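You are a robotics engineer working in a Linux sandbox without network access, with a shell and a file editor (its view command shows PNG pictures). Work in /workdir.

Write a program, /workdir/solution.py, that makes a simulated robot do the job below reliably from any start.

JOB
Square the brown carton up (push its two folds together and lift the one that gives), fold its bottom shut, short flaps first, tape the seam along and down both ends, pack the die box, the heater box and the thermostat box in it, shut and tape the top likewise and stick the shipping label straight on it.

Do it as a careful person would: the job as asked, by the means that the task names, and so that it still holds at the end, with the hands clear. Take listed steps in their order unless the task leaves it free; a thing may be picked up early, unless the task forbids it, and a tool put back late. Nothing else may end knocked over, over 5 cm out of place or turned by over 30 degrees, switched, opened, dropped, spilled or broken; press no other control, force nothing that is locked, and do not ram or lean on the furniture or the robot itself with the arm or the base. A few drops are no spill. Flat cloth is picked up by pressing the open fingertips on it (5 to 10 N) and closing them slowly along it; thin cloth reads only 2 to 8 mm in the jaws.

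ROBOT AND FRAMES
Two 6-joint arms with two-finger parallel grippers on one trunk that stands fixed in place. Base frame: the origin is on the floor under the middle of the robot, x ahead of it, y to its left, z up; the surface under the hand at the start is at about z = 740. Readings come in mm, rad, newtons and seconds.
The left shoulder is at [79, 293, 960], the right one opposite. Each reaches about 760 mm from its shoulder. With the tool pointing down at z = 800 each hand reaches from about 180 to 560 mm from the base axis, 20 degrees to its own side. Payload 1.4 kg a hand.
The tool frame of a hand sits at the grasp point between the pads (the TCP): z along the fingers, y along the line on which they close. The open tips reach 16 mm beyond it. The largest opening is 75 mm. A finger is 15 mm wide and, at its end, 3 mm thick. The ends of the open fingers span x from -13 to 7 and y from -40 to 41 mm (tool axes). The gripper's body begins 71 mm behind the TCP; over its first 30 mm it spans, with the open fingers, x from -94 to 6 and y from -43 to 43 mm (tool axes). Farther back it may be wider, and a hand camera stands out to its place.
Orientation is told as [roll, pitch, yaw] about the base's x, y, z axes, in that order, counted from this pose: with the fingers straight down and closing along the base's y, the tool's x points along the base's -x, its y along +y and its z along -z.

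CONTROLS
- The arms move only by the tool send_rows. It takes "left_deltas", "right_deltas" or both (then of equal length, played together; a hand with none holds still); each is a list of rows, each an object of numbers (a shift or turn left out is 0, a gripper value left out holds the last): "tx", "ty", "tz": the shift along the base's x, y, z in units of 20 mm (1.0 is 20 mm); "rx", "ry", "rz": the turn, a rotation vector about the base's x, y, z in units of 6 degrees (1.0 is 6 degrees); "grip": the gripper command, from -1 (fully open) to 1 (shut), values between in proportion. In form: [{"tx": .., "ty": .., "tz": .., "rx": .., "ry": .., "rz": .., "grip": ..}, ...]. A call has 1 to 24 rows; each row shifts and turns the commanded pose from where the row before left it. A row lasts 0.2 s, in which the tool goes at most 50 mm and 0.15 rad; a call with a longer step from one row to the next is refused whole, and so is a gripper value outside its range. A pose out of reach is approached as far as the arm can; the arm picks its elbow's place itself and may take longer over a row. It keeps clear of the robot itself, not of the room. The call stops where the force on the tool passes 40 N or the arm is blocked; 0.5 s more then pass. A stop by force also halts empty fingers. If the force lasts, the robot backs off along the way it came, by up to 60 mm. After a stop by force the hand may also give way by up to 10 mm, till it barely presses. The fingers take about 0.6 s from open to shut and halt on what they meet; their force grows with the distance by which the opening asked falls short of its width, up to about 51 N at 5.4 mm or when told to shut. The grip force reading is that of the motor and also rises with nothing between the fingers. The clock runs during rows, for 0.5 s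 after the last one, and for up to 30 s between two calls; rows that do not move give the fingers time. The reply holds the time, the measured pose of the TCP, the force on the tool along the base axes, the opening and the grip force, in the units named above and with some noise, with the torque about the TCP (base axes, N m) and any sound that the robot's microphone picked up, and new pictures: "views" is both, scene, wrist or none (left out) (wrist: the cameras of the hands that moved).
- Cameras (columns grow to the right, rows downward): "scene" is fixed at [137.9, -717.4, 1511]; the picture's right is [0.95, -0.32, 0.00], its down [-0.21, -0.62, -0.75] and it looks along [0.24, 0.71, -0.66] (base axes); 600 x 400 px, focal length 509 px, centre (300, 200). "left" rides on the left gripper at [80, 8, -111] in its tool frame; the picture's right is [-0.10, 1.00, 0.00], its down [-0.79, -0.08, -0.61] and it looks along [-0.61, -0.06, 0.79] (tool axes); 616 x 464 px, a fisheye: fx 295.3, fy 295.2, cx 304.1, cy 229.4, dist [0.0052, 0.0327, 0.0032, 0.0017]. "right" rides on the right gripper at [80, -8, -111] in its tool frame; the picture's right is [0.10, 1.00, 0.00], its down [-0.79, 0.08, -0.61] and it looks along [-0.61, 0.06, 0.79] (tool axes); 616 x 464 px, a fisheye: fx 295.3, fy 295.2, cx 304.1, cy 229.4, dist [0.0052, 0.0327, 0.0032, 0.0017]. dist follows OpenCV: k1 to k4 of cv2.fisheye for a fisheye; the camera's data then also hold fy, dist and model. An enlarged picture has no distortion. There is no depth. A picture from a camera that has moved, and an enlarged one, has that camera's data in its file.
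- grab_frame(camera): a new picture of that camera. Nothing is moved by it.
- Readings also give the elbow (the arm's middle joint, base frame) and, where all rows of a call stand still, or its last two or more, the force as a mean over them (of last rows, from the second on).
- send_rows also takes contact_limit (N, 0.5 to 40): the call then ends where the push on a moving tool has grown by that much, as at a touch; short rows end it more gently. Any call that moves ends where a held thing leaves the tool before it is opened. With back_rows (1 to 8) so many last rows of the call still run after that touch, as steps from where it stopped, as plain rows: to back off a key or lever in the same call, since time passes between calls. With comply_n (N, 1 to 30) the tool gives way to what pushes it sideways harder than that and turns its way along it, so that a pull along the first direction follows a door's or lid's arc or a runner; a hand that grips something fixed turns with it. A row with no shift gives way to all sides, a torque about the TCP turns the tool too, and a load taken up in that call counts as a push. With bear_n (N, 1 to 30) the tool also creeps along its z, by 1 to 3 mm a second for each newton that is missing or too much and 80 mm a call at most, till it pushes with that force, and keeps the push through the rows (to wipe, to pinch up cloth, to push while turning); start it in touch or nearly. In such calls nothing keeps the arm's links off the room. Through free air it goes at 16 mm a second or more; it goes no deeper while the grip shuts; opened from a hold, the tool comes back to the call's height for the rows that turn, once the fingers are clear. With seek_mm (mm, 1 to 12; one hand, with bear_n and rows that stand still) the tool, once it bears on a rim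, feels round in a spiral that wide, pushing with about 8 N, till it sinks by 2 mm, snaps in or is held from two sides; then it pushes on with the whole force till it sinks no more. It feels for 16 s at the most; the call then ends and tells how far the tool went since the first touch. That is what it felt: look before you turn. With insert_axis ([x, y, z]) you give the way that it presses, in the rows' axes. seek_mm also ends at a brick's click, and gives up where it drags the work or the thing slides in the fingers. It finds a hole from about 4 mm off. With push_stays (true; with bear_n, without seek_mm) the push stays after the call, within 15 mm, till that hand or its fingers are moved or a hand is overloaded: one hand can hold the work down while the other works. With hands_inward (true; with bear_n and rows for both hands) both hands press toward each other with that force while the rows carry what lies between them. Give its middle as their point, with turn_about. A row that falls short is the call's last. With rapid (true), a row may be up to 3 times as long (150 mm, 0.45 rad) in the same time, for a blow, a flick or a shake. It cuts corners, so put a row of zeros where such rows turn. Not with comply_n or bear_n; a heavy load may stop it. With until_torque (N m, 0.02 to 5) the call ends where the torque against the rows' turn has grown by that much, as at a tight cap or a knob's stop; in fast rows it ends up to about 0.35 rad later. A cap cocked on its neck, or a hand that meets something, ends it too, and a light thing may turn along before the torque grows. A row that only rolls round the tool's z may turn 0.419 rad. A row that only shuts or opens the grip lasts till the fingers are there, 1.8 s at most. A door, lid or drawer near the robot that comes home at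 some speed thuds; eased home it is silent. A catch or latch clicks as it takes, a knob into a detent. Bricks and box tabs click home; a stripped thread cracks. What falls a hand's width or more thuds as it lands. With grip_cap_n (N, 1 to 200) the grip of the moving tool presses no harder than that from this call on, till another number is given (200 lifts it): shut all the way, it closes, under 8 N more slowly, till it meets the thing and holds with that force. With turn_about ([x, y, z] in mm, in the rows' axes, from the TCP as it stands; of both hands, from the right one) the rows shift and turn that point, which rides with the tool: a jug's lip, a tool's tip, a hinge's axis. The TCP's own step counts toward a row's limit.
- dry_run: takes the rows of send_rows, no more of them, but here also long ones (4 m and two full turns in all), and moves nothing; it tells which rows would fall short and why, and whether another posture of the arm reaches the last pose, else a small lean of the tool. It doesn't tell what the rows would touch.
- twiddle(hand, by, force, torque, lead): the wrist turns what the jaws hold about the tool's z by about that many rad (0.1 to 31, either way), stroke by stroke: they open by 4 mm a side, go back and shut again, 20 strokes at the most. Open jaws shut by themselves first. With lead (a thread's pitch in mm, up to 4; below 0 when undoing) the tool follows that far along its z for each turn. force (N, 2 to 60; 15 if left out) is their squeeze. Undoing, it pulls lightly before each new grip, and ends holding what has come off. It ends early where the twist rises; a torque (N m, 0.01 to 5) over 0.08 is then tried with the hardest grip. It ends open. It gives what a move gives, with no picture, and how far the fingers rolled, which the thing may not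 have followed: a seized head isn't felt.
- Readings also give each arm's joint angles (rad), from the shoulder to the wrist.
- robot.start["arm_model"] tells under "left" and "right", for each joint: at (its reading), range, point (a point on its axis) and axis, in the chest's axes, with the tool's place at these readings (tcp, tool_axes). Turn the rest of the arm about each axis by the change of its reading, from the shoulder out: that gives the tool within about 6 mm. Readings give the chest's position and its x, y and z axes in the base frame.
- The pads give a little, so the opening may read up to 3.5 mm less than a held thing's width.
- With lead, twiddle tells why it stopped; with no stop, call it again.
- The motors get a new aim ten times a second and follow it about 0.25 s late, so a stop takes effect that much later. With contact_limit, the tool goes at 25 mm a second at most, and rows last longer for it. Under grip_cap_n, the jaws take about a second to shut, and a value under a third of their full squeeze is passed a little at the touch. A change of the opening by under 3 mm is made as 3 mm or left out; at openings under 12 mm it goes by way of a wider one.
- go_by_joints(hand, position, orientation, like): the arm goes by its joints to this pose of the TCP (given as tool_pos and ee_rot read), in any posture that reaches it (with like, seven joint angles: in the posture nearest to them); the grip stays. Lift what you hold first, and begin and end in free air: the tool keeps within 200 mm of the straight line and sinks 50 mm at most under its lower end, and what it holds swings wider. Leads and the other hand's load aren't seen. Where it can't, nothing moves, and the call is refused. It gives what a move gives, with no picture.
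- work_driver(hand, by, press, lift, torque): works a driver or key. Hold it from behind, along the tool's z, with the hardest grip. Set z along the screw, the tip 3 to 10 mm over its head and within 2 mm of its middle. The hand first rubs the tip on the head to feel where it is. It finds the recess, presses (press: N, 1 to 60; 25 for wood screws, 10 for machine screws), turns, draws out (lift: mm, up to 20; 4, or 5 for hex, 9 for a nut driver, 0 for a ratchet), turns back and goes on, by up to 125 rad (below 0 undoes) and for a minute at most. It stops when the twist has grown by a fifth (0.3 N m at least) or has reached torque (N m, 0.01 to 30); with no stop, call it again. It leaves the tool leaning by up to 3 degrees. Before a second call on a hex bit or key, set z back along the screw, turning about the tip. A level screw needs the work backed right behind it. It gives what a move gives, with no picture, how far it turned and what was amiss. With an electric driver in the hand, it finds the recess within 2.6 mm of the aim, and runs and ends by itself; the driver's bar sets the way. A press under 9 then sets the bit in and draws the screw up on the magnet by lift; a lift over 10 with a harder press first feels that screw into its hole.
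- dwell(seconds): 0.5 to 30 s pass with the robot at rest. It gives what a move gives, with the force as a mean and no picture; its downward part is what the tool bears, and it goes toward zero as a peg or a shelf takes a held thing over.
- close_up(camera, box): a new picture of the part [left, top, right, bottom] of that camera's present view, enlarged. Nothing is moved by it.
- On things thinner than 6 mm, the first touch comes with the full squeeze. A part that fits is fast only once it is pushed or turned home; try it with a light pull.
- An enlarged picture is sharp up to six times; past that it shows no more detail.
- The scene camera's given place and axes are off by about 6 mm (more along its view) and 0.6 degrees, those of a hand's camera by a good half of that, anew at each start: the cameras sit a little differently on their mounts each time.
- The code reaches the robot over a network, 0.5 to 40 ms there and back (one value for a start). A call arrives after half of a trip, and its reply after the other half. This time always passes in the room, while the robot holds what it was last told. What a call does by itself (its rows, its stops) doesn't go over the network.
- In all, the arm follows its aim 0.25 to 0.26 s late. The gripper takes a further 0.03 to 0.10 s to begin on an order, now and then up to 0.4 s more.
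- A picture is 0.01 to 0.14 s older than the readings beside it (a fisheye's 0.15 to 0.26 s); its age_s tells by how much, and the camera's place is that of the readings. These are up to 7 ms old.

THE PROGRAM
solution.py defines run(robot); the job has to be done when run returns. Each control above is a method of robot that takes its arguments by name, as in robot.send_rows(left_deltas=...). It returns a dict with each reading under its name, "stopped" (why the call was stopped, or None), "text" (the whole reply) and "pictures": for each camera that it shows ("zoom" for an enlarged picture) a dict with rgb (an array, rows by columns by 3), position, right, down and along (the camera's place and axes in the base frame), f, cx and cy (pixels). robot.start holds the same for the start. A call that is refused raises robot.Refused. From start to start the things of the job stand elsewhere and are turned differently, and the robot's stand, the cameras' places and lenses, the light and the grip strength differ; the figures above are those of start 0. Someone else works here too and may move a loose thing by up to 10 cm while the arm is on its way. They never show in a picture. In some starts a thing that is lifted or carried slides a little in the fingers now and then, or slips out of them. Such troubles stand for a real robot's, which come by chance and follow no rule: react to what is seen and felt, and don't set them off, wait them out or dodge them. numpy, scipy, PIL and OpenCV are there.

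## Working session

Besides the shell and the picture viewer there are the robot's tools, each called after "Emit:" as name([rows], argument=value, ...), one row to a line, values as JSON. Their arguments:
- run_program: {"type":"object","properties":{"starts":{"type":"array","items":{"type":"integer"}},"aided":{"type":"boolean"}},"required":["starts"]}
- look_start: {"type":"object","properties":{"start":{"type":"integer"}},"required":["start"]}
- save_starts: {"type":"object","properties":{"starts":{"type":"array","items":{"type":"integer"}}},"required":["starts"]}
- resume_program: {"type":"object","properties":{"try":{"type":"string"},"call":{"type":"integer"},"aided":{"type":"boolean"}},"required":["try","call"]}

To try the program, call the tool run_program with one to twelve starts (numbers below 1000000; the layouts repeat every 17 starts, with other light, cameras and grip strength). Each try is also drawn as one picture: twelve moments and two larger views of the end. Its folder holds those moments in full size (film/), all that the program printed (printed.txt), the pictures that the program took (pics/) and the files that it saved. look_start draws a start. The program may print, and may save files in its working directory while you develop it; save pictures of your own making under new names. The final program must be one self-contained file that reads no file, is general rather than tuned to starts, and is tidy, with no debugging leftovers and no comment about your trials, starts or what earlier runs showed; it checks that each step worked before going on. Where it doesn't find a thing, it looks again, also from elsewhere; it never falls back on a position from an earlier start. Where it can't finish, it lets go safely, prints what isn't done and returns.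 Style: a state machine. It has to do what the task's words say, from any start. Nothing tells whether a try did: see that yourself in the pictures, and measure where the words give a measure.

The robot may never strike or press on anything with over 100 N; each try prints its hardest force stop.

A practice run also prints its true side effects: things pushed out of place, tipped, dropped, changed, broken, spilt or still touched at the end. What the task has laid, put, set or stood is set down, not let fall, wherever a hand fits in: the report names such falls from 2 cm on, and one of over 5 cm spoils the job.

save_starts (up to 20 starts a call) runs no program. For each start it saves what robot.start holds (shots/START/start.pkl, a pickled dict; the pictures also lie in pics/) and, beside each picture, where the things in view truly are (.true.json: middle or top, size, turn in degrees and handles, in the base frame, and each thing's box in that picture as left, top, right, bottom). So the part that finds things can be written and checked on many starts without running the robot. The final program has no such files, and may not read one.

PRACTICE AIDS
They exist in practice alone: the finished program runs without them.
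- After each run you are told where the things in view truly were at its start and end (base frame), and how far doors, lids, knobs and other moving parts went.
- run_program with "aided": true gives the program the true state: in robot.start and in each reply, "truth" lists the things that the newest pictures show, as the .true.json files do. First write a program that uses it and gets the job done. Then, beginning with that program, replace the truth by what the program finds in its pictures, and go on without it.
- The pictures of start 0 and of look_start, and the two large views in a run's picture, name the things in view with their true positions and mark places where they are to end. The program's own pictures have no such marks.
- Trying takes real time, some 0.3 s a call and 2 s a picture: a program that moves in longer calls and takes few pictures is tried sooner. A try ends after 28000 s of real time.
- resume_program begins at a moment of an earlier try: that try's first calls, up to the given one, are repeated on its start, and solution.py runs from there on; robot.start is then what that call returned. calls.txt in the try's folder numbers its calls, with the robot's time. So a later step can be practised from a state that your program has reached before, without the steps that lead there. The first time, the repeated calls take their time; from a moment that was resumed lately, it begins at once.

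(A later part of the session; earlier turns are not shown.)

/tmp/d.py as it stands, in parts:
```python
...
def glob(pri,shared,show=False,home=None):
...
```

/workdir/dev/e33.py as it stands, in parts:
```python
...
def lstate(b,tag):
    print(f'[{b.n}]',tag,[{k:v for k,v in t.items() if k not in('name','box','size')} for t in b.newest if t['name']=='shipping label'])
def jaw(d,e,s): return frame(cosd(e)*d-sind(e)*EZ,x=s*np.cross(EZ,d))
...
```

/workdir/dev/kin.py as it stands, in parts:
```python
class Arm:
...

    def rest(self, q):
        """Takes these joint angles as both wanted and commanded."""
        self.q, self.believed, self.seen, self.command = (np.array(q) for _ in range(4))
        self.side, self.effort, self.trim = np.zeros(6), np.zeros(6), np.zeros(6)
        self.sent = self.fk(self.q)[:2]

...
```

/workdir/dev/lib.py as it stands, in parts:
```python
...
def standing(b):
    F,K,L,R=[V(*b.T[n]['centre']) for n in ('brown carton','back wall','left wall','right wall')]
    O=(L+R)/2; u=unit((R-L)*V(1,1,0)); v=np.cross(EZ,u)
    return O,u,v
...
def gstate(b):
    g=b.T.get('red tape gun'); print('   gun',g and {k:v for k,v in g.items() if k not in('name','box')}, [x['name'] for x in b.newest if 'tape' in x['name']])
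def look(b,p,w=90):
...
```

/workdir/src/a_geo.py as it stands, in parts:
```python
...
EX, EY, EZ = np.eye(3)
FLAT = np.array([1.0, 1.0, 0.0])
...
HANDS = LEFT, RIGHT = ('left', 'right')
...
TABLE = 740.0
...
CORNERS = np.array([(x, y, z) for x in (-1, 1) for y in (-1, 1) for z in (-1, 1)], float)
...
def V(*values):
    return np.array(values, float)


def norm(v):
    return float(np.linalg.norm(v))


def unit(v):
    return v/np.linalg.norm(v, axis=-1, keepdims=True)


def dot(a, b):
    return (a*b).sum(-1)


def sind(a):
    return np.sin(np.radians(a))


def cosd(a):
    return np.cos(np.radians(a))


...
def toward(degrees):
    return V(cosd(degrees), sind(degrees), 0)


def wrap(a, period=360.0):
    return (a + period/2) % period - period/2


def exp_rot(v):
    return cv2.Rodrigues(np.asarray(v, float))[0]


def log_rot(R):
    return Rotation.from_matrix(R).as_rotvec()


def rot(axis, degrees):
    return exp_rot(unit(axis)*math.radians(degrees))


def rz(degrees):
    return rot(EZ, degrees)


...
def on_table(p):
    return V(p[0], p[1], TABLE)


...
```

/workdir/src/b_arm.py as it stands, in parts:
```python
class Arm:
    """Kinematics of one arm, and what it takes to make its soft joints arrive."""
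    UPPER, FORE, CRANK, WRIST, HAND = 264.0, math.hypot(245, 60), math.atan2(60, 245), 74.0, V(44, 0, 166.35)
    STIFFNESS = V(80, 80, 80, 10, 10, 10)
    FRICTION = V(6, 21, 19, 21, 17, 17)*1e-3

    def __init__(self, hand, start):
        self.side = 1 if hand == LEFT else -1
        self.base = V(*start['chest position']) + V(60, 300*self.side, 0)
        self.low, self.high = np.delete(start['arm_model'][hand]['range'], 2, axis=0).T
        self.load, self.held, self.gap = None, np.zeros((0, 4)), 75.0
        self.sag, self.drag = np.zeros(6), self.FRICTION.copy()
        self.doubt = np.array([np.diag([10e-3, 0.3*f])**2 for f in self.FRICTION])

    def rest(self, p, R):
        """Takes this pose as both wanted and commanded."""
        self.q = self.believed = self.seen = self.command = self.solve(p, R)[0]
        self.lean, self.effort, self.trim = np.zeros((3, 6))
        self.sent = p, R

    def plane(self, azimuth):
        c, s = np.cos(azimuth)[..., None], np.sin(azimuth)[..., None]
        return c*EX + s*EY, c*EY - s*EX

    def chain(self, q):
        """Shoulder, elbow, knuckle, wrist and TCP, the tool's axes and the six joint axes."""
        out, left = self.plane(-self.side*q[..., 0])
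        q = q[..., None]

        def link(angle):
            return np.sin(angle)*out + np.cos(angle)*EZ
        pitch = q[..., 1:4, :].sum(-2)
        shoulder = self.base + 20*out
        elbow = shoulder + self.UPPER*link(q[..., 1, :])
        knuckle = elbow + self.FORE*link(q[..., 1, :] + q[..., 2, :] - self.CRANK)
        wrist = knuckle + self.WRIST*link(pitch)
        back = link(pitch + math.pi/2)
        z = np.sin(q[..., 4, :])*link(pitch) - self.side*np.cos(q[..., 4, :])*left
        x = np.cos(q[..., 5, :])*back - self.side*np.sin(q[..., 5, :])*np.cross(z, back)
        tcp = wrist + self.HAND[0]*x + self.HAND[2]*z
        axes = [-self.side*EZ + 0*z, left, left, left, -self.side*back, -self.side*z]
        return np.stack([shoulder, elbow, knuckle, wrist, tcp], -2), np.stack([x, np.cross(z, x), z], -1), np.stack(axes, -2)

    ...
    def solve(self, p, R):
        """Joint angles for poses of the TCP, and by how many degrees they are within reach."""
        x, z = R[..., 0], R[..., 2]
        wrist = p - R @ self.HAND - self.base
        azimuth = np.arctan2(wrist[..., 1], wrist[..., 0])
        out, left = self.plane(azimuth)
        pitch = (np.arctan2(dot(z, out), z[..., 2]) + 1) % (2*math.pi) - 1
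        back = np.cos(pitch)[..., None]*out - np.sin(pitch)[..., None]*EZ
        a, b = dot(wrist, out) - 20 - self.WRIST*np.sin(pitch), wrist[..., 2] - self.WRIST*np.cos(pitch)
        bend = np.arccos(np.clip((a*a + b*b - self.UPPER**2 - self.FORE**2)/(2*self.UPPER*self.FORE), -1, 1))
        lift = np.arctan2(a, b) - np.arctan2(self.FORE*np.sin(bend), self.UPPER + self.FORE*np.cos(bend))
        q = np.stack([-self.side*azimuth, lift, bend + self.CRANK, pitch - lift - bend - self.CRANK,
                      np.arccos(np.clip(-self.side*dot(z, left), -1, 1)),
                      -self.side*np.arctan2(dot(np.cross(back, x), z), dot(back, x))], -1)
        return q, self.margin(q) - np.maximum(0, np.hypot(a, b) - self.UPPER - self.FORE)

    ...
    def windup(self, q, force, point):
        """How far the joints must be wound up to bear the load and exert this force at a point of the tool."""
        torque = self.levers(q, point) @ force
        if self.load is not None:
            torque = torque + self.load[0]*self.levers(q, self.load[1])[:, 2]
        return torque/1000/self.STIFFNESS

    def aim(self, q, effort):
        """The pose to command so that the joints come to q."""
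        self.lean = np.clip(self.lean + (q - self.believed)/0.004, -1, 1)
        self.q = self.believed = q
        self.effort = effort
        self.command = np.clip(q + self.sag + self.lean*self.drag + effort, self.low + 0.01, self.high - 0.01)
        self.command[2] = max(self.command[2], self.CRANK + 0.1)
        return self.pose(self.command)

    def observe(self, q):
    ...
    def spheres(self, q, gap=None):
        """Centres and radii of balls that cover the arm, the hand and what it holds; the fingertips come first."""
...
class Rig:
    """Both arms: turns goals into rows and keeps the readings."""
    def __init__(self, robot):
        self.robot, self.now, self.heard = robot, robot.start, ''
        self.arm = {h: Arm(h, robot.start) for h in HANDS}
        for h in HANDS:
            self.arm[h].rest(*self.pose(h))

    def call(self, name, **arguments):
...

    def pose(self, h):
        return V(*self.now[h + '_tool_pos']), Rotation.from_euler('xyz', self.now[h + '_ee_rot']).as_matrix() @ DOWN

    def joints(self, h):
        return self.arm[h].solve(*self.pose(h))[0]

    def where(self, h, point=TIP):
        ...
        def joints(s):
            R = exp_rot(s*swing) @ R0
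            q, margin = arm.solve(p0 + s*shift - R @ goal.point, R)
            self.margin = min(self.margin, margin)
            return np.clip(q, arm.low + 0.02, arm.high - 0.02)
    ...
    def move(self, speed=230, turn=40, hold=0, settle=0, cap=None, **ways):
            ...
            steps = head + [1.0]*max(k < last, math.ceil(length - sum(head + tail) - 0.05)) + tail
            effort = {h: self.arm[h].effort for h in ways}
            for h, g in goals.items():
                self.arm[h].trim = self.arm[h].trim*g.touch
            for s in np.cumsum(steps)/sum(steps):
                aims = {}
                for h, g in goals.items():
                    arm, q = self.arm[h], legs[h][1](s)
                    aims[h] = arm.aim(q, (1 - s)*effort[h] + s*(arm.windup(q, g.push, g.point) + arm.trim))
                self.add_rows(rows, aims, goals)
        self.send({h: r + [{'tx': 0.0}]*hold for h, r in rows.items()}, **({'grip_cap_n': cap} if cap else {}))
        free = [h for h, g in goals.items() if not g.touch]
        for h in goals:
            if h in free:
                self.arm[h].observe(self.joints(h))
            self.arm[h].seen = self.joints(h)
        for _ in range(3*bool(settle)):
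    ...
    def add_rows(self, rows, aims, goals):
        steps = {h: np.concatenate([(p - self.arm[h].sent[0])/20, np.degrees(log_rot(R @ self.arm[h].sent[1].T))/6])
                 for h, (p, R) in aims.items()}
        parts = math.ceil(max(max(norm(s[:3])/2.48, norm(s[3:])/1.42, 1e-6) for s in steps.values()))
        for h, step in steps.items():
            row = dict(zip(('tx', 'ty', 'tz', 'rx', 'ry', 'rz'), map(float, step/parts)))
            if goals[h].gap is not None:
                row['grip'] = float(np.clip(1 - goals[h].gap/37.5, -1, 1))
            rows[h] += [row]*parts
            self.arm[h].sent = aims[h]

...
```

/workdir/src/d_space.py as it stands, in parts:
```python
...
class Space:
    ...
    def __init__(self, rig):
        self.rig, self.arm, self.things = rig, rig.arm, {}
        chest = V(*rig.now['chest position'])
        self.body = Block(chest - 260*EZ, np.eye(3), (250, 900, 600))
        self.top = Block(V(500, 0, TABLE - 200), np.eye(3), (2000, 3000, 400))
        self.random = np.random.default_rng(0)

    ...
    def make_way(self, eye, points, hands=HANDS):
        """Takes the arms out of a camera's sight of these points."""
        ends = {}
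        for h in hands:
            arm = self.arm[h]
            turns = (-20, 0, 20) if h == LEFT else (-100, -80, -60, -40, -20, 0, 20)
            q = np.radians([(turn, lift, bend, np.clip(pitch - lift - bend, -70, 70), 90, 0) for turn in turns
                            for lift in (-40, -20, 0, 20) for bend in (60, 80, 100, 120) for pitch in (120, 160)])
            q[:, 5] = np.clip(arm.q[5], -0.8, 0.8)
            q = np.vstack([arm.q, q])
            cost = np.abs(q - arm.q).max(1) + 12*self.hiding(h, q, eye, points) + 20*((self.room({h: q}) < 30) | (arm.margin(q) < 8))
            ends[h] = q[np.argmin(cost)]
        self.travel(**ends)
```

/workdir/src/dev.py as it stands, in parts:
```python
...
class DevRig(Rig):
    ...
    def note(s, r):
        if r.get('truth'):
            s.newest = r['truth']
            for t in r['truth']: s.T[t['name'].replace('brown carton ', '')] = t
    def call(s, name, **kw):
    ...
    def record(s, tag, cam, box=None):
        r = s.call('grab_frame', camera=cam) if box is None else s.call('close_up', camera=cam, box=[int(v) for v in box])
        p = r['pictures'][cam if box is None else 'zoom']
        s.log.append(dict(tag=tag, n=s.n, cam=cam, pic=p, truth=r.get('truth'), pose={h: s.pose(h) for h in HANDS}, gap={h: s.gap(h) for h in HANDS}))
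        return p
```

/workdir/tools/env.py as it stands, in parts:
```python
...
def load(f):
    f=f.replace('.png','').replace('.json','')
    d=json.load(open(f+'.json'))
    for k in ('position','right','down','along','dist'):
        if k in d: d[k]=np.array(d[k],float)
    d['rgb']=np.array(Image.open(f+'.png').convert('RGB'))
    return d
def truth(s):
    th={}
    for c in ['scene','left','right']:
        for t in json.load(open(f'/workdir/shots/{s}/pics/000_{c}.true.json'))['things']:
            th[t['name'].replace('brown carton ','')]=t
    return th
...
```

View /tmp/m.png

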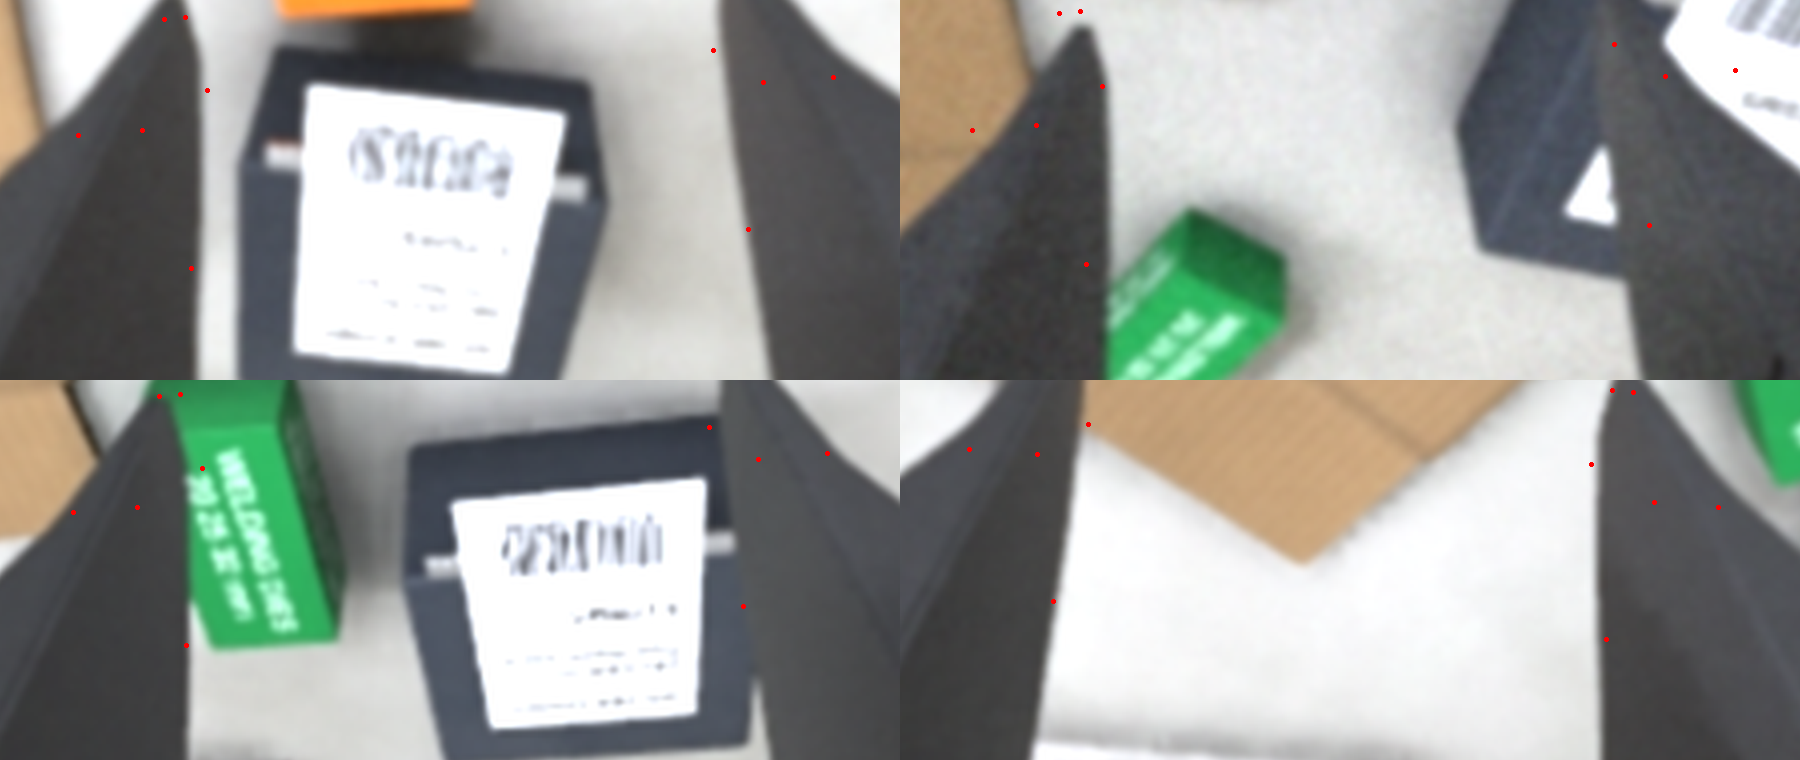

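```bash
cd /workdir
python3 - <<'E'
import re
p='/workdir/src/b_arm.py'; s=open(p).read()
s=s.replace('''        self.load, self.held, self.gap = None, np.zeros((0, 4)), 75.0
''','''        self.offset, self.shift = np.zeros(6), np.zeros(3)
        self.load, self.held, self.gap = None, np.zeros((0, 4)), 75.0
''')
s=s.replace('''    """Kinematics of one arm, and what it takes to make its soft joints arrive."""''','''    """Kinematics of one arm, and what it takes to make its soft joints arrive.

    Joint angles are those of the motors; the true arm differs from them by offset, and is shifted as a whole."""''')
s=s.replace('''    def rest(self, p, R):
        """Takes this pose as both wanted and commanded."""
        self.q = self.believed = self.seen = self.command = self.solve(p, R)[0]
        self.lean, self.effort, self.trim = np.zeros((3, 6))
        self.sent = p, R
''','''    def rest(self, q):
        """Takes this posture as both wanted and commanded."""
        self.q = self.believed = self.seen = self.command = q
        self.lean, self.effort, self.trim = np.zeros((3, 6))
''')
s=s.replace('''        out, left = self.plane(-self.side*q[..., 0])
        q = q[..., None]
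''','''        q = (q + self.offset)[..., None]
        out, left = self.plane(-self.side*q[..., 0, 0])
''')
s=s.replace("shoulder = self.base + 20*out","shoulder = self.base + self.shift + 20*out")
s=s.replace("wrist = p - R @ self.HAND - self.base\n","wrist = p - R @ self.HAND - self.base - self.shift\n")
s=s.replace("dot(back, x))], -1)\n","dot(back, x))], -1) - self.offset\n")
s=s.replace('"""The pose to command so that the joints come to q."""','"""The posture to command so that the joints come to q."""')
s=s.replace("        return self.pose(self.command)\n","        return self.command\n")
s=s.replace('''        self.arm = {h: Arm(h, robot.start) for h in HANDS}
        for h in HANDS:
            self.arm[h].rest(*self.pose(h))
''','''        self.arm, self.nominal = ({h: Arm(h, robot.start) for h in HANDS} for _ in range(2))
        self.sent = {}
        for h in HANDS:
            self.rest(h)

    def rest(self, h):
        self.arm[h].rest(self.joints(h))
        self.sent[h] = self.reading(h)
''')
s=s.replace('''    def pose(self, h):
        return V(*self.now''','''    def reading(self, h):
        return V(*self.now''')
s=s.replace('''        return self.arm[h].solve(*self.pose(h))[0]
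''','''        return self.nominal[h].solve(*self.reading(h))[0]

    def pose(self, h):
        return self.arm[h].pose(self.joints(h))
''')
s=s.replace("aims[h] = arm.aim(q, (1 - s)*effort[h] + s*(arm.windup(q, g.push, g.point) + arm.trim))","wound = (1 - s)*effort[h] + s*(arm.windup(q, g.push, g.point) + arm.trim)\n                    aims[h] = self.nominal[h].pose(arm.aim(q, wound))")
s=s.replace("(p - self.arm[h].sent[0])/20, np.degrees(log_rot(R @ self.arm[h].sent[1].T))/6","(p - self.sent[h][0])/20, np.degrees(log_rot(R @ self.sent[h][1].T))/6")
s=s.replace("self.arm[h].sent = aims[h]","self.sent[h] = aims[h]")
s=s.replace("                    self.arm[h].rest(*self.pose(h))\n","                    self.rest(h)\n")
open(p,'w').write(s)
p='/workdir/src/d_space.py'; s=open(p).read()
s=s.replace("Block(chest - 260*EZ, np.eye(3), (250, 900, 600))","Block(chest - 260*EZ, (250, 900, 600))").replace("Block(V(500, 0, TABLE - 200), np.eye(3), (2000, 3000, 400))","Block((500, 0, TABLE - 200), (2000, 3000, 400))")
s=s.replace("turns = (-20, 0, 20) if","turns = (0, 20) if")
open(p,'w').write(s)
E
cat > src/c_things.py <<'E'
# ---------------------------------------------------------------- the things

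class Block:
    """A box, or a cylinder about its third axis; its paint tells how it looks."""
    RING = np.array([(cosd(a), sind(a), z) for a in range(0, 360, 18) for z in (-1, 1)])

    def __init__(self, centre, size, paint=None, axes=np.eye(3), hull=CORNERS):
        self.centre, self.half, self.paint, self.axes, self.hull = V(*centre), V(*size)/2, paint, axes, hull

    def corners(self):
        return self.centre + (self.hull*self.half) @ self.axes.T

    def placed(self, p, R):
        return Block(p + R @ self.centre, 2*self.half, self.paint, R @ self.axes, self.hull)

    def distance(self, points):
        d = np.abs((points - self.centre) @ self.axes)
        if self.hull is self.RING:
            d[..., 0], d[..., 1] = np.hypot(d[..., 0], d[..., 1]), 0
        d = d - self.half
        return np.linalg.norm(np.maximum(d, 0), axis=-1) + np.minimum(d.max(-1), 0)


class Thing:
    """Something that rests on the table. Its state x is its place, its heading and what else may vary, each with a doubt."""

    def __init__(self, parts, x=(0, 0, 0), period=360):
        self.parts, self.x, self.period, self.doubt = parts, V(*x), period, V(15, 15, 10)

    @property
    def place(self):
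        return on_table(self.x)

    @property
    def axes(self):
        return rz(self.x[2])

    def blocks(self, x=None):
        x = self.x if x is None else x
        return [part.placed(on_table(x), rz(x[2])) for part in self.parts]

    def corners(self, x=None):
        return np.vstack([block.corners() for block in self.blocks(x)])


class Carton(Thing):
    """The carton, lying or standing. x also holds the angle between its walls and those of the upper four flaps."""
    LONG, SHORT, WALL, FLAP, CARD = 200.0, 140.0, 101.0, 70.0, 4.0

    def __init__(self):
        super().__init__([], (0, 0, 0, 2, 0, 0, 0, 0))
        self.lying, self.lower, self.doubt = True, 0.0, V(15, 15, 10, 0, 0, 0, 0, 0)

    def middle(self, x=None):
        """The middle of the walls."""
        x = self.x if x is None else x
        if self.lying:
            return on_table(x) + (self.CARD + self.SHORT/2*abs(sind(x[3])))*EZ
        return on_table(x) + (52 if self.lower else 121)*EZ

    def blocks(self, x=None):
        x = self.x if x is None else x
        slant, parts = toward(x[3]), []
        for k, (along, width, across, depth, crease) in enumerate(
                [(slant, self.SHORT, EX, self.LONG, 47)]*2 + [(EX, self.LONG, slant, self.SHORT, 51)]*2):
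            side = (-1, 1)[k % 2]
            out = cross(along, EZ)*side*(1 if k < 2 else -1)
            middle = side*depth/2*across + self.CARD/2*out
            parts.append(Block(middle, (width + 4, self.CARD, self.WALL), 'card', np.column_stack([along, out, EZ])))
            for end, angle in ((1, x[4 + k]), (-1, self.lower)):
                flap = cosd(angle)*end*EZ - sind(angle)*out
                parts.append(Block(middle + crease*end*EZ + self.FLAP/2*flap, (width - 5, self.CARD, self.FLAP), 'card',
                                   np.column_stack([along, cross(flap, along), flap])))
        R = rz(x[2]) @ rot(EX, 90) if self.lying else rz(x[2])
        return [part.placed(self.middle(x), R) for part in parts]


BOXES = {'heater box': ((115, 46, 36), 'print'), 'die box': ((110, 52, 40), 'green'), 'thermostat box': ((62, 46, 38), 'orange')}
GUN = [Block((-90.5, -19, 29), (125, 20, 32), 'red'), Block((36, 9.5, 29), (106, 106, 48), 'orange', hull=Block.RING),
       Block((36, 9.5, 54), (72, 72, 1), 'red', hull=Block.RING), Block((141, -50, 29), (25, 25, 52), 'dark', hull=Block.RING),
       Block((100, -35, 29), (80, 30, 48), None, rz(-20))]
FEEDER = [Block((0, 30.3, 36.5), (119, 109, 73), 'dark'), Block((0, 0, 75), (76, 114, 0.2), 'white')]
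LEAFLET = [Block((0, 0, 133), (420, 297, 1), 'print', rot(EX, 54))]
FINGER = np.array([(6, 0, 16), (6, 3, 16), (-7, 0, 16), (6, 0, -10), (-18, 0, -10), (6, 8, -10)], float)


def things_of_the_job():
    things = {'carton': Carton(), 'label feeder': Thing(FEEDER), 'tape gun': Thing(GUN), 'leaflet': Thing(LEAFLET)}
    for name, (size, paint) in reversed(BOXES.items()):
        things[name] = Thing([Block((0, 0, size[2]/2), size, paint)], period=180)
    return things


E
python3 - <<'E'
p='/workdir/src/a_geo.py'; s=open(p).read()
s=s.replace('''def sind(a):''','''def cross(a, b):
    return a[..., [1, 2, 0]]*b[..., [2, 0, 1]] - a[..., [2, 0, 1]]*b[..., [1, 2, 0]]


def sind(a):''').replace('np.cross','cross')
open(p,'w').write(s)
p='/workdir/src/b_arm.py'; s=open(p).read().replace('np.cross','cross'); open(p,'w').write(s)
E
cat > src/e_see.py <<'E'
# ---------------------------------------------------------------- seeing

def ramp(value, low, high):
    return np.clip((value - low)/(high - low), 0, 1)


def disc(radius):
    return cv2.getStructuringElement(cv2.MORPH_ELLIPSE, (2*max(1, round(radius)) + 1,)*2)


def sample(image, uv):
    uv = (uv - 0.5).astype(np.float32)
    return cv2.remap(image, uv[..., 0], uv[..., 1], cv2.INTER_LINEAR, borderMode=cv2.BORDER_CONSTANT)


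def fill(image, uv, value):
    cv2.fillConvexPoly(image, cv2.convexHull(np.round(np.clip(uv - 0.5, -3e3, 3e3)*8).astype(np.int32)), value, shift=3)


def white_of(picture):
    """The colour of the pale room in a wide picture."""
    rgb = cv2.blur(picture['rgb'], (5, 5))[::4, ::4].reshape(-1, 3).astype(float)
    rgb = rgb[(rgb.sum(1) > 250) & (rgb.max(1) < 250) & (np.ptp(rgb, axis=1) < 0.25*rgb.max(1))]
    return np.median(rgb/rgb.mean(1, keepdims=True), 0)*np.median(rgb.mean(1))


class View:
    """A picture without distortion. Its camera truly sits off its given place by error: a shift, and a turn about pivot."""
    CHROMA = {'card': (0.19, 0.21, 0.3, 0.7), 'orange': (0.41, 0.35, 0.58, 0.8), 'red': (0.62, 0.02, 0.3, 0.7),
              'green': (-0.72, 0.47, 0.25, 0.65)}

    def __init__(self, picture, white):
        self.eye = self.pivot = V(*picture['position'])
        self.error, self.doubt, self.gain = np.zeros(6), np.zeros(6), np.zeros((6, 24))
        self.axes = np.array([picture['right'], picture['down'], picture['along']], float)
        self.f, self.centre = picture['f'], V(picture['cx'], picture['cy'])
        rgb = picture['rgb']
        if picture.get('model') == 'fisheye':
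            lens = np.array([[picture['f'], 0, picture['cx'] - 0.5], [0, picture['fy'], picture['cy'] - 0.5], [0, 0, 1]])
            self.f, self.centre = 260.0, V(400, 260)
            plain = np.array([[self.f, 0, 399.5], [0, self.f, 259.5], [0, 0, 1]])
            maps = cv2.fisheye.initUndistortRectifyMap(lens, V(*picture['dist']), np.eye(3), plain, (800, 520), cv2.CV_32FC1)
            rgb = cv2.remap(rgb, *maps, cv2.INTER_LINEAR)
        self.rgb = cv2.GaussianBlur(rgb.astype(np.float32), (0, 0), 0.8)/white.astype(np.float32)
        self.grey, self.maps = self.rgb.mean(2), {}
        top = self.rgb.max(2) + 0.03
        self.chroma = np.dstack([self.rgb[..., 0] - self.rgb[..., 1], self.rgb[..., 1] - self.rgb[..., 2]])/top[..., None]
        robot = (self.grey < 0.5) & (np.abs(cv2.blur(self.chroma, (5, 5))).sum(2) < 0.25)
        self.shown = 1 - cv2.dilate(cv2.morphologyEx(robot.astype(np.float32), cv2.MORPH_OPEN, disc(4)), disc(2))
        self.whole = cv2.erode((self.grey > 0.005).astype(np.float32), disc(3))

    def paint(self, name):
        """How much each pixel looks like this paint, from 0 to 1; for print on white, its brightness."""
        if name not in self.maps:
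            if name in self.CHROMA:
                a, b, low, high = self.CHROMA[name]
                share, off = self.chroma @ V(a, b)/(a*a + b*b), np.abs(self.chroma @ V(-b, a))/(a*a + b*b)
                image = ramp(share, low, high)*ramp(off/np.maximum(share, 0.5), 0.45, 0.25)
            elif name == 'dark':
                image = ramp(self.grey, 0.62, 0.42)*ramp(np.abs(self.chroma).sum(2), 0.4, 0.3)
            elif name == 'white':
                image = ramp(self.grey, 0.6, 0.95)
            else:
                image = np.log(self.grey + 0.05)/0.12
            self.maps[name] = image.astype(np.float32)
        return self.maps[name]

    def visible(self, name):
        return self.whole if name in ('dark', 'white') else self.shown*self.whole

    def local(self, points, error=None):
        error = self.error if error is None else error
        return ((points - self.pivot - error[:3]) @ exp_rot(error[3:]) + self.pivot - self.eye) @ self.axes.T

    def project(self, points, error=None):
        d = self.local(points, error)
        return self.centre + self.f*d[..., :2]/np.maximum(d[..., 2:], 5.0)

    def sees(self, points):
        """The share of these points that is in sight."""
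        return float(sample(self.whole, self.project(points)[None]).mean())

    def hide(self, centres, radii):
        """Leaves out what lies behind these balls."""
        for (u, v), d, radius in zip(self.project(centres), self.local(centres), radii):
            if d[2] > 1.3*radius and max(abs(u), abs(v)) < 3000:
                cv2.circle(self.whole, (round(u), round(v)), round(self.f*radius*norm(d)/d[2]**2), 0, -1)

    def chart(self, name, points, covered):
        """A paint and where it is in sight at a grid of points; what these blocks cover doesn't count."""
        image, uv = self.paint(name), self.project(points)
        if name == 'print':
            ink = cv2.morphologyEx(image, cv2.MORPH_BLACKHAT, disc(3))*(np.abs(self.chroma).sum(2) < 0.5)
            image = ramp(ink, 0.5, 1.5).astype(np.float32)
        image = image*self.visible(name)
        for block in covered:
            if self.local(block.corners())[:, 2].min() > 15:
                fill(image, self.project(block.corners()), 0)
        image, sight = sample(image, uv), sample(self.visible(name), uv)
        return (ramp(cv2.GaussianBlur(image, (0, 0), 1.3), 0, 0.35) if name == 'print' else image), sight

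    def outline(self, blocks):
        """Points on the edges that should show: corners between which each lies, the share of the way, its paint."""
        corners = [block.corners() for block in blocks]
        first = np.cumsum([0] + [len(c) for c in corners])
        uv, depth = self.project(np.vstack(corners)), self.local(np.vstack(corners))[:, 2]
        names = [block.paint if depth[first[k]:first[k + 1]].min() > 15 else None for k, block in enumerate(blocks)]
        codes = np.zeros(self.grey.shape, np.float32)
        for k in np.argsort([-norm(c.max(0)*EZ + c.mean(0)*FLAT - self.eye) for c in corners]):
            if names[k]:
                fill(codes, uv[first[k]:first[k + 1]], names.index(names[k]) + 1)
        found = []
        for k, name in enumerate(names):
            if not name:
                continue
            hull = first[k] + cv2.convexHull(uv[first[k]:first[k + 1]].astype(np.float32), returnPoints=False)[:, 0]
            edges = [(a, b, 1) for a, b in zip(hull, np.roll(hull, -1))]
            if name == 'print':
                edges += [(first[k] + a, first[k] + b, 0) for a, b in ((1, 3), (3, 7), (7, 5), (5, 1))]
            for a, b, rim in edges:
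                n = min(60, round(norm(uv[b] - uv[a])/7))
                found += [(a, b, (i + 0.5)/n, names.index(name), rim) for i in range(n)]
        if not found:
            return None
        a, b, share, paint, rim = map(np.array, zip(*found))
        way = unit(uv[b] - uv[a])
        at, normal = uv[a] + share[:, None]*(uv[b] - uv[a]), way[:, ::-1]*V(1, -1)
        inner, outer = sample(codes, at[:, None] + V(-1.5, 3)[:, None]*normal[:, None]).T
        keep = (np.abs(inner - paint - 1) < 0.3) & (np.abs(outer - paint - 1) > 0.7) | (rim == 0) | (inner + outer == 0)
        return (a[keep], b[keep], share[keep], normal[keep], np.array(names, object)[paint[keep]]) if keep.any() else None

    def edges(self, at, normal, paints, reach):
        """How far along its normal each edge is seen, how clearly, and whether its place is in sight."""
        steps = np.arange(-reach - 3, reach + 4)
        grid = at[:, None] + steps[:, None]*normal[:, None]
        step, sight = np.zeros((2, len(at), 2*reach + 1))
        for name in set(paints):
            rows = paints == name
            profile, shown = sample(self.paint(name), grid[rows]), sample(self.visible(name), grid[rows])
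            windows = np.lib.stride_tricks.sliding_window_view
            change = windows(profile, 7, 1) @ V(0.25, 0.35, 0.4, 0, -0.4, -0.35, -0.25)
            sight[rows] = windows(shown, 7, 1).min(2)
            step[rows] = (np.tanh(np.abs(change)) if name == 'print' else change)*(sight[rows] > 0.9)
        best = np.argmax(step*(1 - 0.5*(steps[3:-3]/reach)**2), 1).clip(1, 2*reach - 1)
        before, peak, after = (step[np.arange(len(at)), best + k] for k in (-1, 0, 1))
        offset = best - reach + np.clip(0.5*(after - before)/np.maximum(2*peak - before - after, 1e-3), -1, 1)
        return offset, ramp(peak, 0.25, 0.55), sight[:, reach] > 0.9


class Fit:
    """Adjusts the states of things, and the cameras' errors, till the things' edges lie on those seen.

    reach: how far (mm) an edge is sought in each round. match: the share of the edges in sight that lie right."""

    def __init__(self, views, things, bias, spread, reach=(25, 15, 8, 5, 3, 3), starts=None, trust=1.0):
        self.things, self.cuts = things, np.cumsum([len(thing.x) for thing in things])[:-1]
        start = np.concatenate(starts or [thing.x for thing in things])
        doubt = np.concatenate([thing.doubt for thing in things])/trust
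        free, root = np.flatnonzero(doubt), np.linalg.cholesky(spread)
        size = len(free) + len(bias) + 6*len(views)
        to_state, to_bias = np.eye(len(start))[:, free]*doubt[free] @ np.eye(size)[:len(free)], root @ np.eye(size)[len(free):][:len(bias)]
        to_error = [view.gain @ to_bias + view.doubt[:, None]*np.eye(size)[size - 6*k - 6:][:6] for k, view in enumerate(views)]
        change = np.zeros(size)
        for mm in reach:
            x = start + to_state @ change
            blocks, points = self.blocks(x), self.corners(x)
            varied = [self.corners(x + 0.2*np.eye(len(x))[j]) for j in free]
            H, g, tally = np.eye(size), -change, np.full(3, 1e-6)
            for view, gain in zip(views, to_error):
                view.error = view.gain @ bias + gain @ change
                outline = view.outline(blocks)
                if outline is None:
                    continue
                a, b, share, normal, paints = outline

                def places(points, error=None):
                    uv = view.project(points, error)
                    return uv[a] + share[:, None]*(uv[b] - uv[a])
                at, scale = places(points), np.median(view.local(points[a])[:, 2])/view.f
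                offset, clear, sight = view.edges(at, normal, paints, int(np.clip(mm/scale, 3, 45)))
                moved = [(places(other) - at)/0.2 for other in varied]
                moved += [(places(points, view.error + step) - at)/step.max() for step in np.diag([0.2]*3 + [1e-3]*3)]
                J, offset = dot(np.array(moved), normal).T @ np.vstack([to_state[free], gain])*scale, offset*scale
                worth, trial = clear*min(1.0, 7*scale/25)/(0.5 + 0.5*scale)**2, np.zeros(size)
                for tolerance in (0.6*mm, 0.3*mm + 0.3, 0.15*mm + 0.6):
                    weight = worth/(1 + ((offset - J @ trial)/tolerance)**2)
                    trial = np.linalg.solve(np.eye(size) + J.T*weight @ J, J.T @ (weight*offset) - change)
                H, g = H + J.T*weight @ J, g + J.T @ (weight*offset)
                tally += ((clear > 0.3) & (np.abs(offset) < 1.5 + scale) & sight).sum(), sight.sum(), len(sight)
            change = change + np.linalg.solve(H, g)
        left = np.linalg.inv(H)
        self.states, self.bias = np.split(start + to_state @ change, self.cuts), bias + to_bias @ change
        self.spread, self.doubt = to_bias @ left @ to_bias.T, np.sqrt(np.diag(to_state @ left @ to_state.T))
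        self.match, self.sight = tally[0]/tally[1], tally[1]/tally[2]

    def blocks(self, x):
        return [block for thing, state in zip(self.things, np.split(x, self.cuts)) for block in thing.blocks(state)]

    def corners(self, x):
        return np.vstack([block.corners() for block in self.blocks(x)])


def likely_states(view, thing, low, high, covered, step=5):
    """Places and headings between two corners of the table where a thing's paints show, with their scores; the best first."""
    x = thing.x*(np.arange(len(thing.x)) > 2)
    blocks = [block for block in thing.blocks(x) if block.paint]
    marks = []
    for block in blocks:
        share = block.hull[::1 if block.hull is CORNERS else 5]*np.maximum(0, block.half - 6)
        points = block.centre + np.vstack([share, share*V(0.4, 0.8, 1), share*V(0.6, 0, 1)]) @ block.axes.T
        others = [other for other in blocks if other.paint != block.paint and other.centre[2] > block.centre[2]]
        marks += [(block.paint, p, 1/len(points)/len(blocks)) for p in points
                  if all(other.distance(p*FLAT + other.centre*EZ) > 0 for other in others)]
    corners = thing.corners(x)
    rim = corners[cv2.convexHull(corners[:, :2].astype(np.float32), returnPoints=False)[:, 0]]
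    for a, b in zip(rim, np.roll(rim, -1, 0)):
        for s in np.arange(0.5, round(norm(b - a)/25))/max(1, round(norm(b - a)/25)):
            p = a + s*(b - a) + 16*unit(cross((b - a)*FLAT, EZ))
            marks.append((blocks[0].paint, p, -25/cv2.arcLength(rim[:, :2].astype(np.float32), True)))
    pad = int(np.abs(corners[:, :2]).max()*1.5 + 25)//step
    xs, ys = (np.arange(low[k]//step - pad, high[k]//step + pad + 1)*step for k in range(2))
    grid, charts = np.stack(np.meshgrid(xs, ys, 0, indexing='ij'), -1)[:, :, 0], {}
    headings = np.arange(0, thing.period, 6 if pad > 30 else 12)
    scores = np.zeros((len(headings), len(xs) - 2*pad, len(ys) - 2*pad), np.float32)
    for paint, p, weight in marks:
        key = paint, round(p[2]/10)*10
        if key not in charts:
            image, sight = view.chart(paint, grid + key[1]*EZ, covered)
            charts[key] = image - 0.5*sight
        for score, turn in zip(scores, headings):
            i, j = pad + np.round(V(p[0]*cosd(turn) - p[1]*sind(turn), p[0]*sind(turn) + p[1]*cosd(turn))/step).astype(int)
            score += np.float32(weight)*charts[key][i:i + score.shape[0], j:j + score.shape[1]]
    found = []
    for _ in range(4):
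        k, i, j = np.unravel_index(np.argmax(scores), scores.shape)
        found.append((float(scores[k, i, j]), np.concatenate([[xs[pad + i], ys[pad + j], headings[k]], x[3:]])))
        scores[np.abs(wrap(headings - headings[k], thing.period)) < 25, max(0, i - 6):i + 7, max(0, j - 6):j + 7] = -1
    return found


E
cat > tools/ev.py <<'E'
import pickle,sys,glob,json,time
for f in sorted(glob.glob('/workdir/src/[a-y]_*.py')): exec(open(f).read())
from PIL import Image, ImageDraw
np.set_printoptions(precision=1,suppress=True,linewidth=200)
NAMES={'tape gun':'red tape gun','label feeder':'shipping label'}
def things_of(T):
    th={}
    for n,t in things_of_the_job().items():
        if n=='carton':
            if 'back wall' not in T: continue
            yaw=T['inside']['yaw'] if 'inside' in T else T['brown carton']['yaw']; t.x[:2]=V(*T['back wall']['centre'])[:2]-70*toward(yaw)[:2]; t.x[2]=yaw
        elif NAMES.get(n,n) in T: k=T[NAMES.get(n,n)]; t.x=V(*k['centre'][:2],k['yaw'])
        else: continue
        th[n]=t
    return th
def draw(view,blocks,scale=1,allp=False):
    im=Image.fromarray(np.clip(view.rgb*150*(0.6+0.4*(view.shown*view.whole)[...,None]),0,255).astype(np.uint8)); im=im.resize((int(im.width*scale),int(im.height*scale)),Image.LANCZOS); d=ImageDraw.Draw(im)
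    o=view.outline(blocks) if blocks else None
    if o is not None:
        a,b,s,n,p=o; uv=view.project(np.vstack([k.corners() for k in blocks])); at=(uv[a]+s[:,None]*(uv[b]-uv[a]))*scale
        for x,y in at: d.ellipse([x-1.3,y-1.3,x+.3,y+.3],fill=(0,255,255))
    for k in blocks:
        if not k.paint:
            uv=view.project(k.corners())*scale; h=cv2.convexHull(uv.astype(np.float32))[:,0]; d.polygon([tuple(p) for p in h],outline=(255,0,255))
    return im
def mont(ims,cols,w,out='/tmp/m.png'):
    ims=[i.resize((w,int(i.height*w/i.width)),Image.LANCZOS) for i in ims]; h=max(i.height for i in ims)
    W=Image.new('RGB',(cols*w,h*((len(ims)+cols-1)//cols)))
    for k,i in enumerate(ims): W.paste(i,((k%cols)*w,(k//cols)*h))
    W.save(out)
def start(s): return pickle.load(open(f'/workdir/shots/{s%17}/start.pkl','rb'))
def truth(s):
    th={}
    for c in ['scene','left','right']:
        for t in json.load(open(f'/workdir/shots/{s}/pics/000_{c}.true.json'))['things']: th[t['name'].replace('brown carton ','')]=t
    return th
def viewof(e,st):
    v=View(e['pic'],white_of(st['pictures'][e['cam']])); arms={h:Arm(h,st) for h in HANDS}
    if e['cam']=='scene': v.doubt=V(6,6,8,.01,.01,.01)
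    else: v.pivot=e['pose'][e['cam']][0]; v.doubt=V(6,6,6,.07,.07,.07)
    for h in HANDS:
        c,r=arms[h].spheres(arms[h].solve(*e['pose'][h])[0],e['gap'][h]); n=40 if h==e['cam'] else 99; v.hide(c[:n],r[:n]+3)
    return v
Z=np.zeros(24); I=np.eye(24)
E
cat > /tmp/a.py <<'E'
exec(open('/workdir/tools/ev.py').read())
ims=[]
class P(Thing):
    def __init__(s,base,fn,x,doubt): s.base,s.fn,s.x,s.doubt=base,fn,V(*x),V(*doubt)
    def blocks(s,x=None): x=s.x if x is None else x; return [b.placed(s.base.place,s.base.axes) for b in s.fn(x)]
gun=lambda x:[Block((x[0],x[1],29),(x[2],x[3],x[4]),'red'),Block((x[5],x[6],29),(x[7],x[7],48),'orange',hull=Block.RING),Block((x[5],x[6],54),(x[8],x[8],1),'red',hull=Block.RING),Block((x[9],x[10],29),(25,25,52),'dark',hull=Block.RING)]
leaf=lambda x:[Block((0,x[0],x[1]),(420,297,1),'print',rot(EX,x[2]))]
for s in (9,2,0,11,12,15):
    d=pickle.load(open(f'runs/059_start{s}/log.pkl','rb')); st=start(s); th=things_of(d['T'])
    fixed=[t for n,t in th.items() if n not in('tape gun','leaflet')]
    for t in fixed: t.doubt=t.doubt*0
    for name,tags,fn,x,db in (('tape gun',('right6','right7','right0'),gun,(-90.5,-19,125,20,32,36,9.5,106,72,141,-50),[4]*11),('leaflet',('left2','right2','left5','left0'),leaf,(0,125,54),(15,15,6))):
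        if name not in th: continue
        vs=[viewof(e,st) for e in d['log'] if e['cam']!='scene' and e['tag'] in tags or e['tag']=='park' and e['cam']=='scene']
        p=P(th[name],fn,x,db)
        f=Fit(vs,fixed+[p],Z,I,reach=(35,25,15,8,5,3,3)); p.x=f.states[-1]; print(s,name,p.x,round(f.match,2))
        if s in (0,11): ims+=[draw(v,[b for t in fixed+[p] for b in t.blocks()]) for v in vs[1:4]]
mont(ims,3,640)
E
python3 /tmp/a.py
```

```text
9 tape gun [-85.9 -19.4 127.3  18.7  29.4  36.8   8.1 105.2  73.6 141.7 -50.5] 0.91
9 leaflet [ -7.5 122.6  55.8] 0.86
2 tape gun [-86.9 -18.7 127.4  20.8  27.7  36.1   7.4 105.5  73.3 137.9 -51.3] 0.9
2 leaflet [ -4.  124.3  49.9] 0.87
0 tape gun [-86.7 -18.2 126.9  19.1  29.5  37.3   9.9 106.3  74.  148.1 -53.2] 0.92
0 leaflet [ -8.7 125.4  53.3] 0.9
11 tape gun [-86.2 -17.1 126.1  18.   31.   36.5  10.1 106.4  74.3 142.1 -48.5] 0.89
11 leaflet [  1.  118.5  47.2] 0.9
12 tape gun [-87.9 -18.3 128.5  21.   26.1  36.    8.8 106.9  74.4 139.7 -48.6] 0.92
15 tape gun [-86.8 -17.2 126.6  20.2  29.7  36.3   9.8 107.3  74.5 141.2 -49.7] 0.91
15 leaflet [ -9.9 126.5  51.9] 0.89
```

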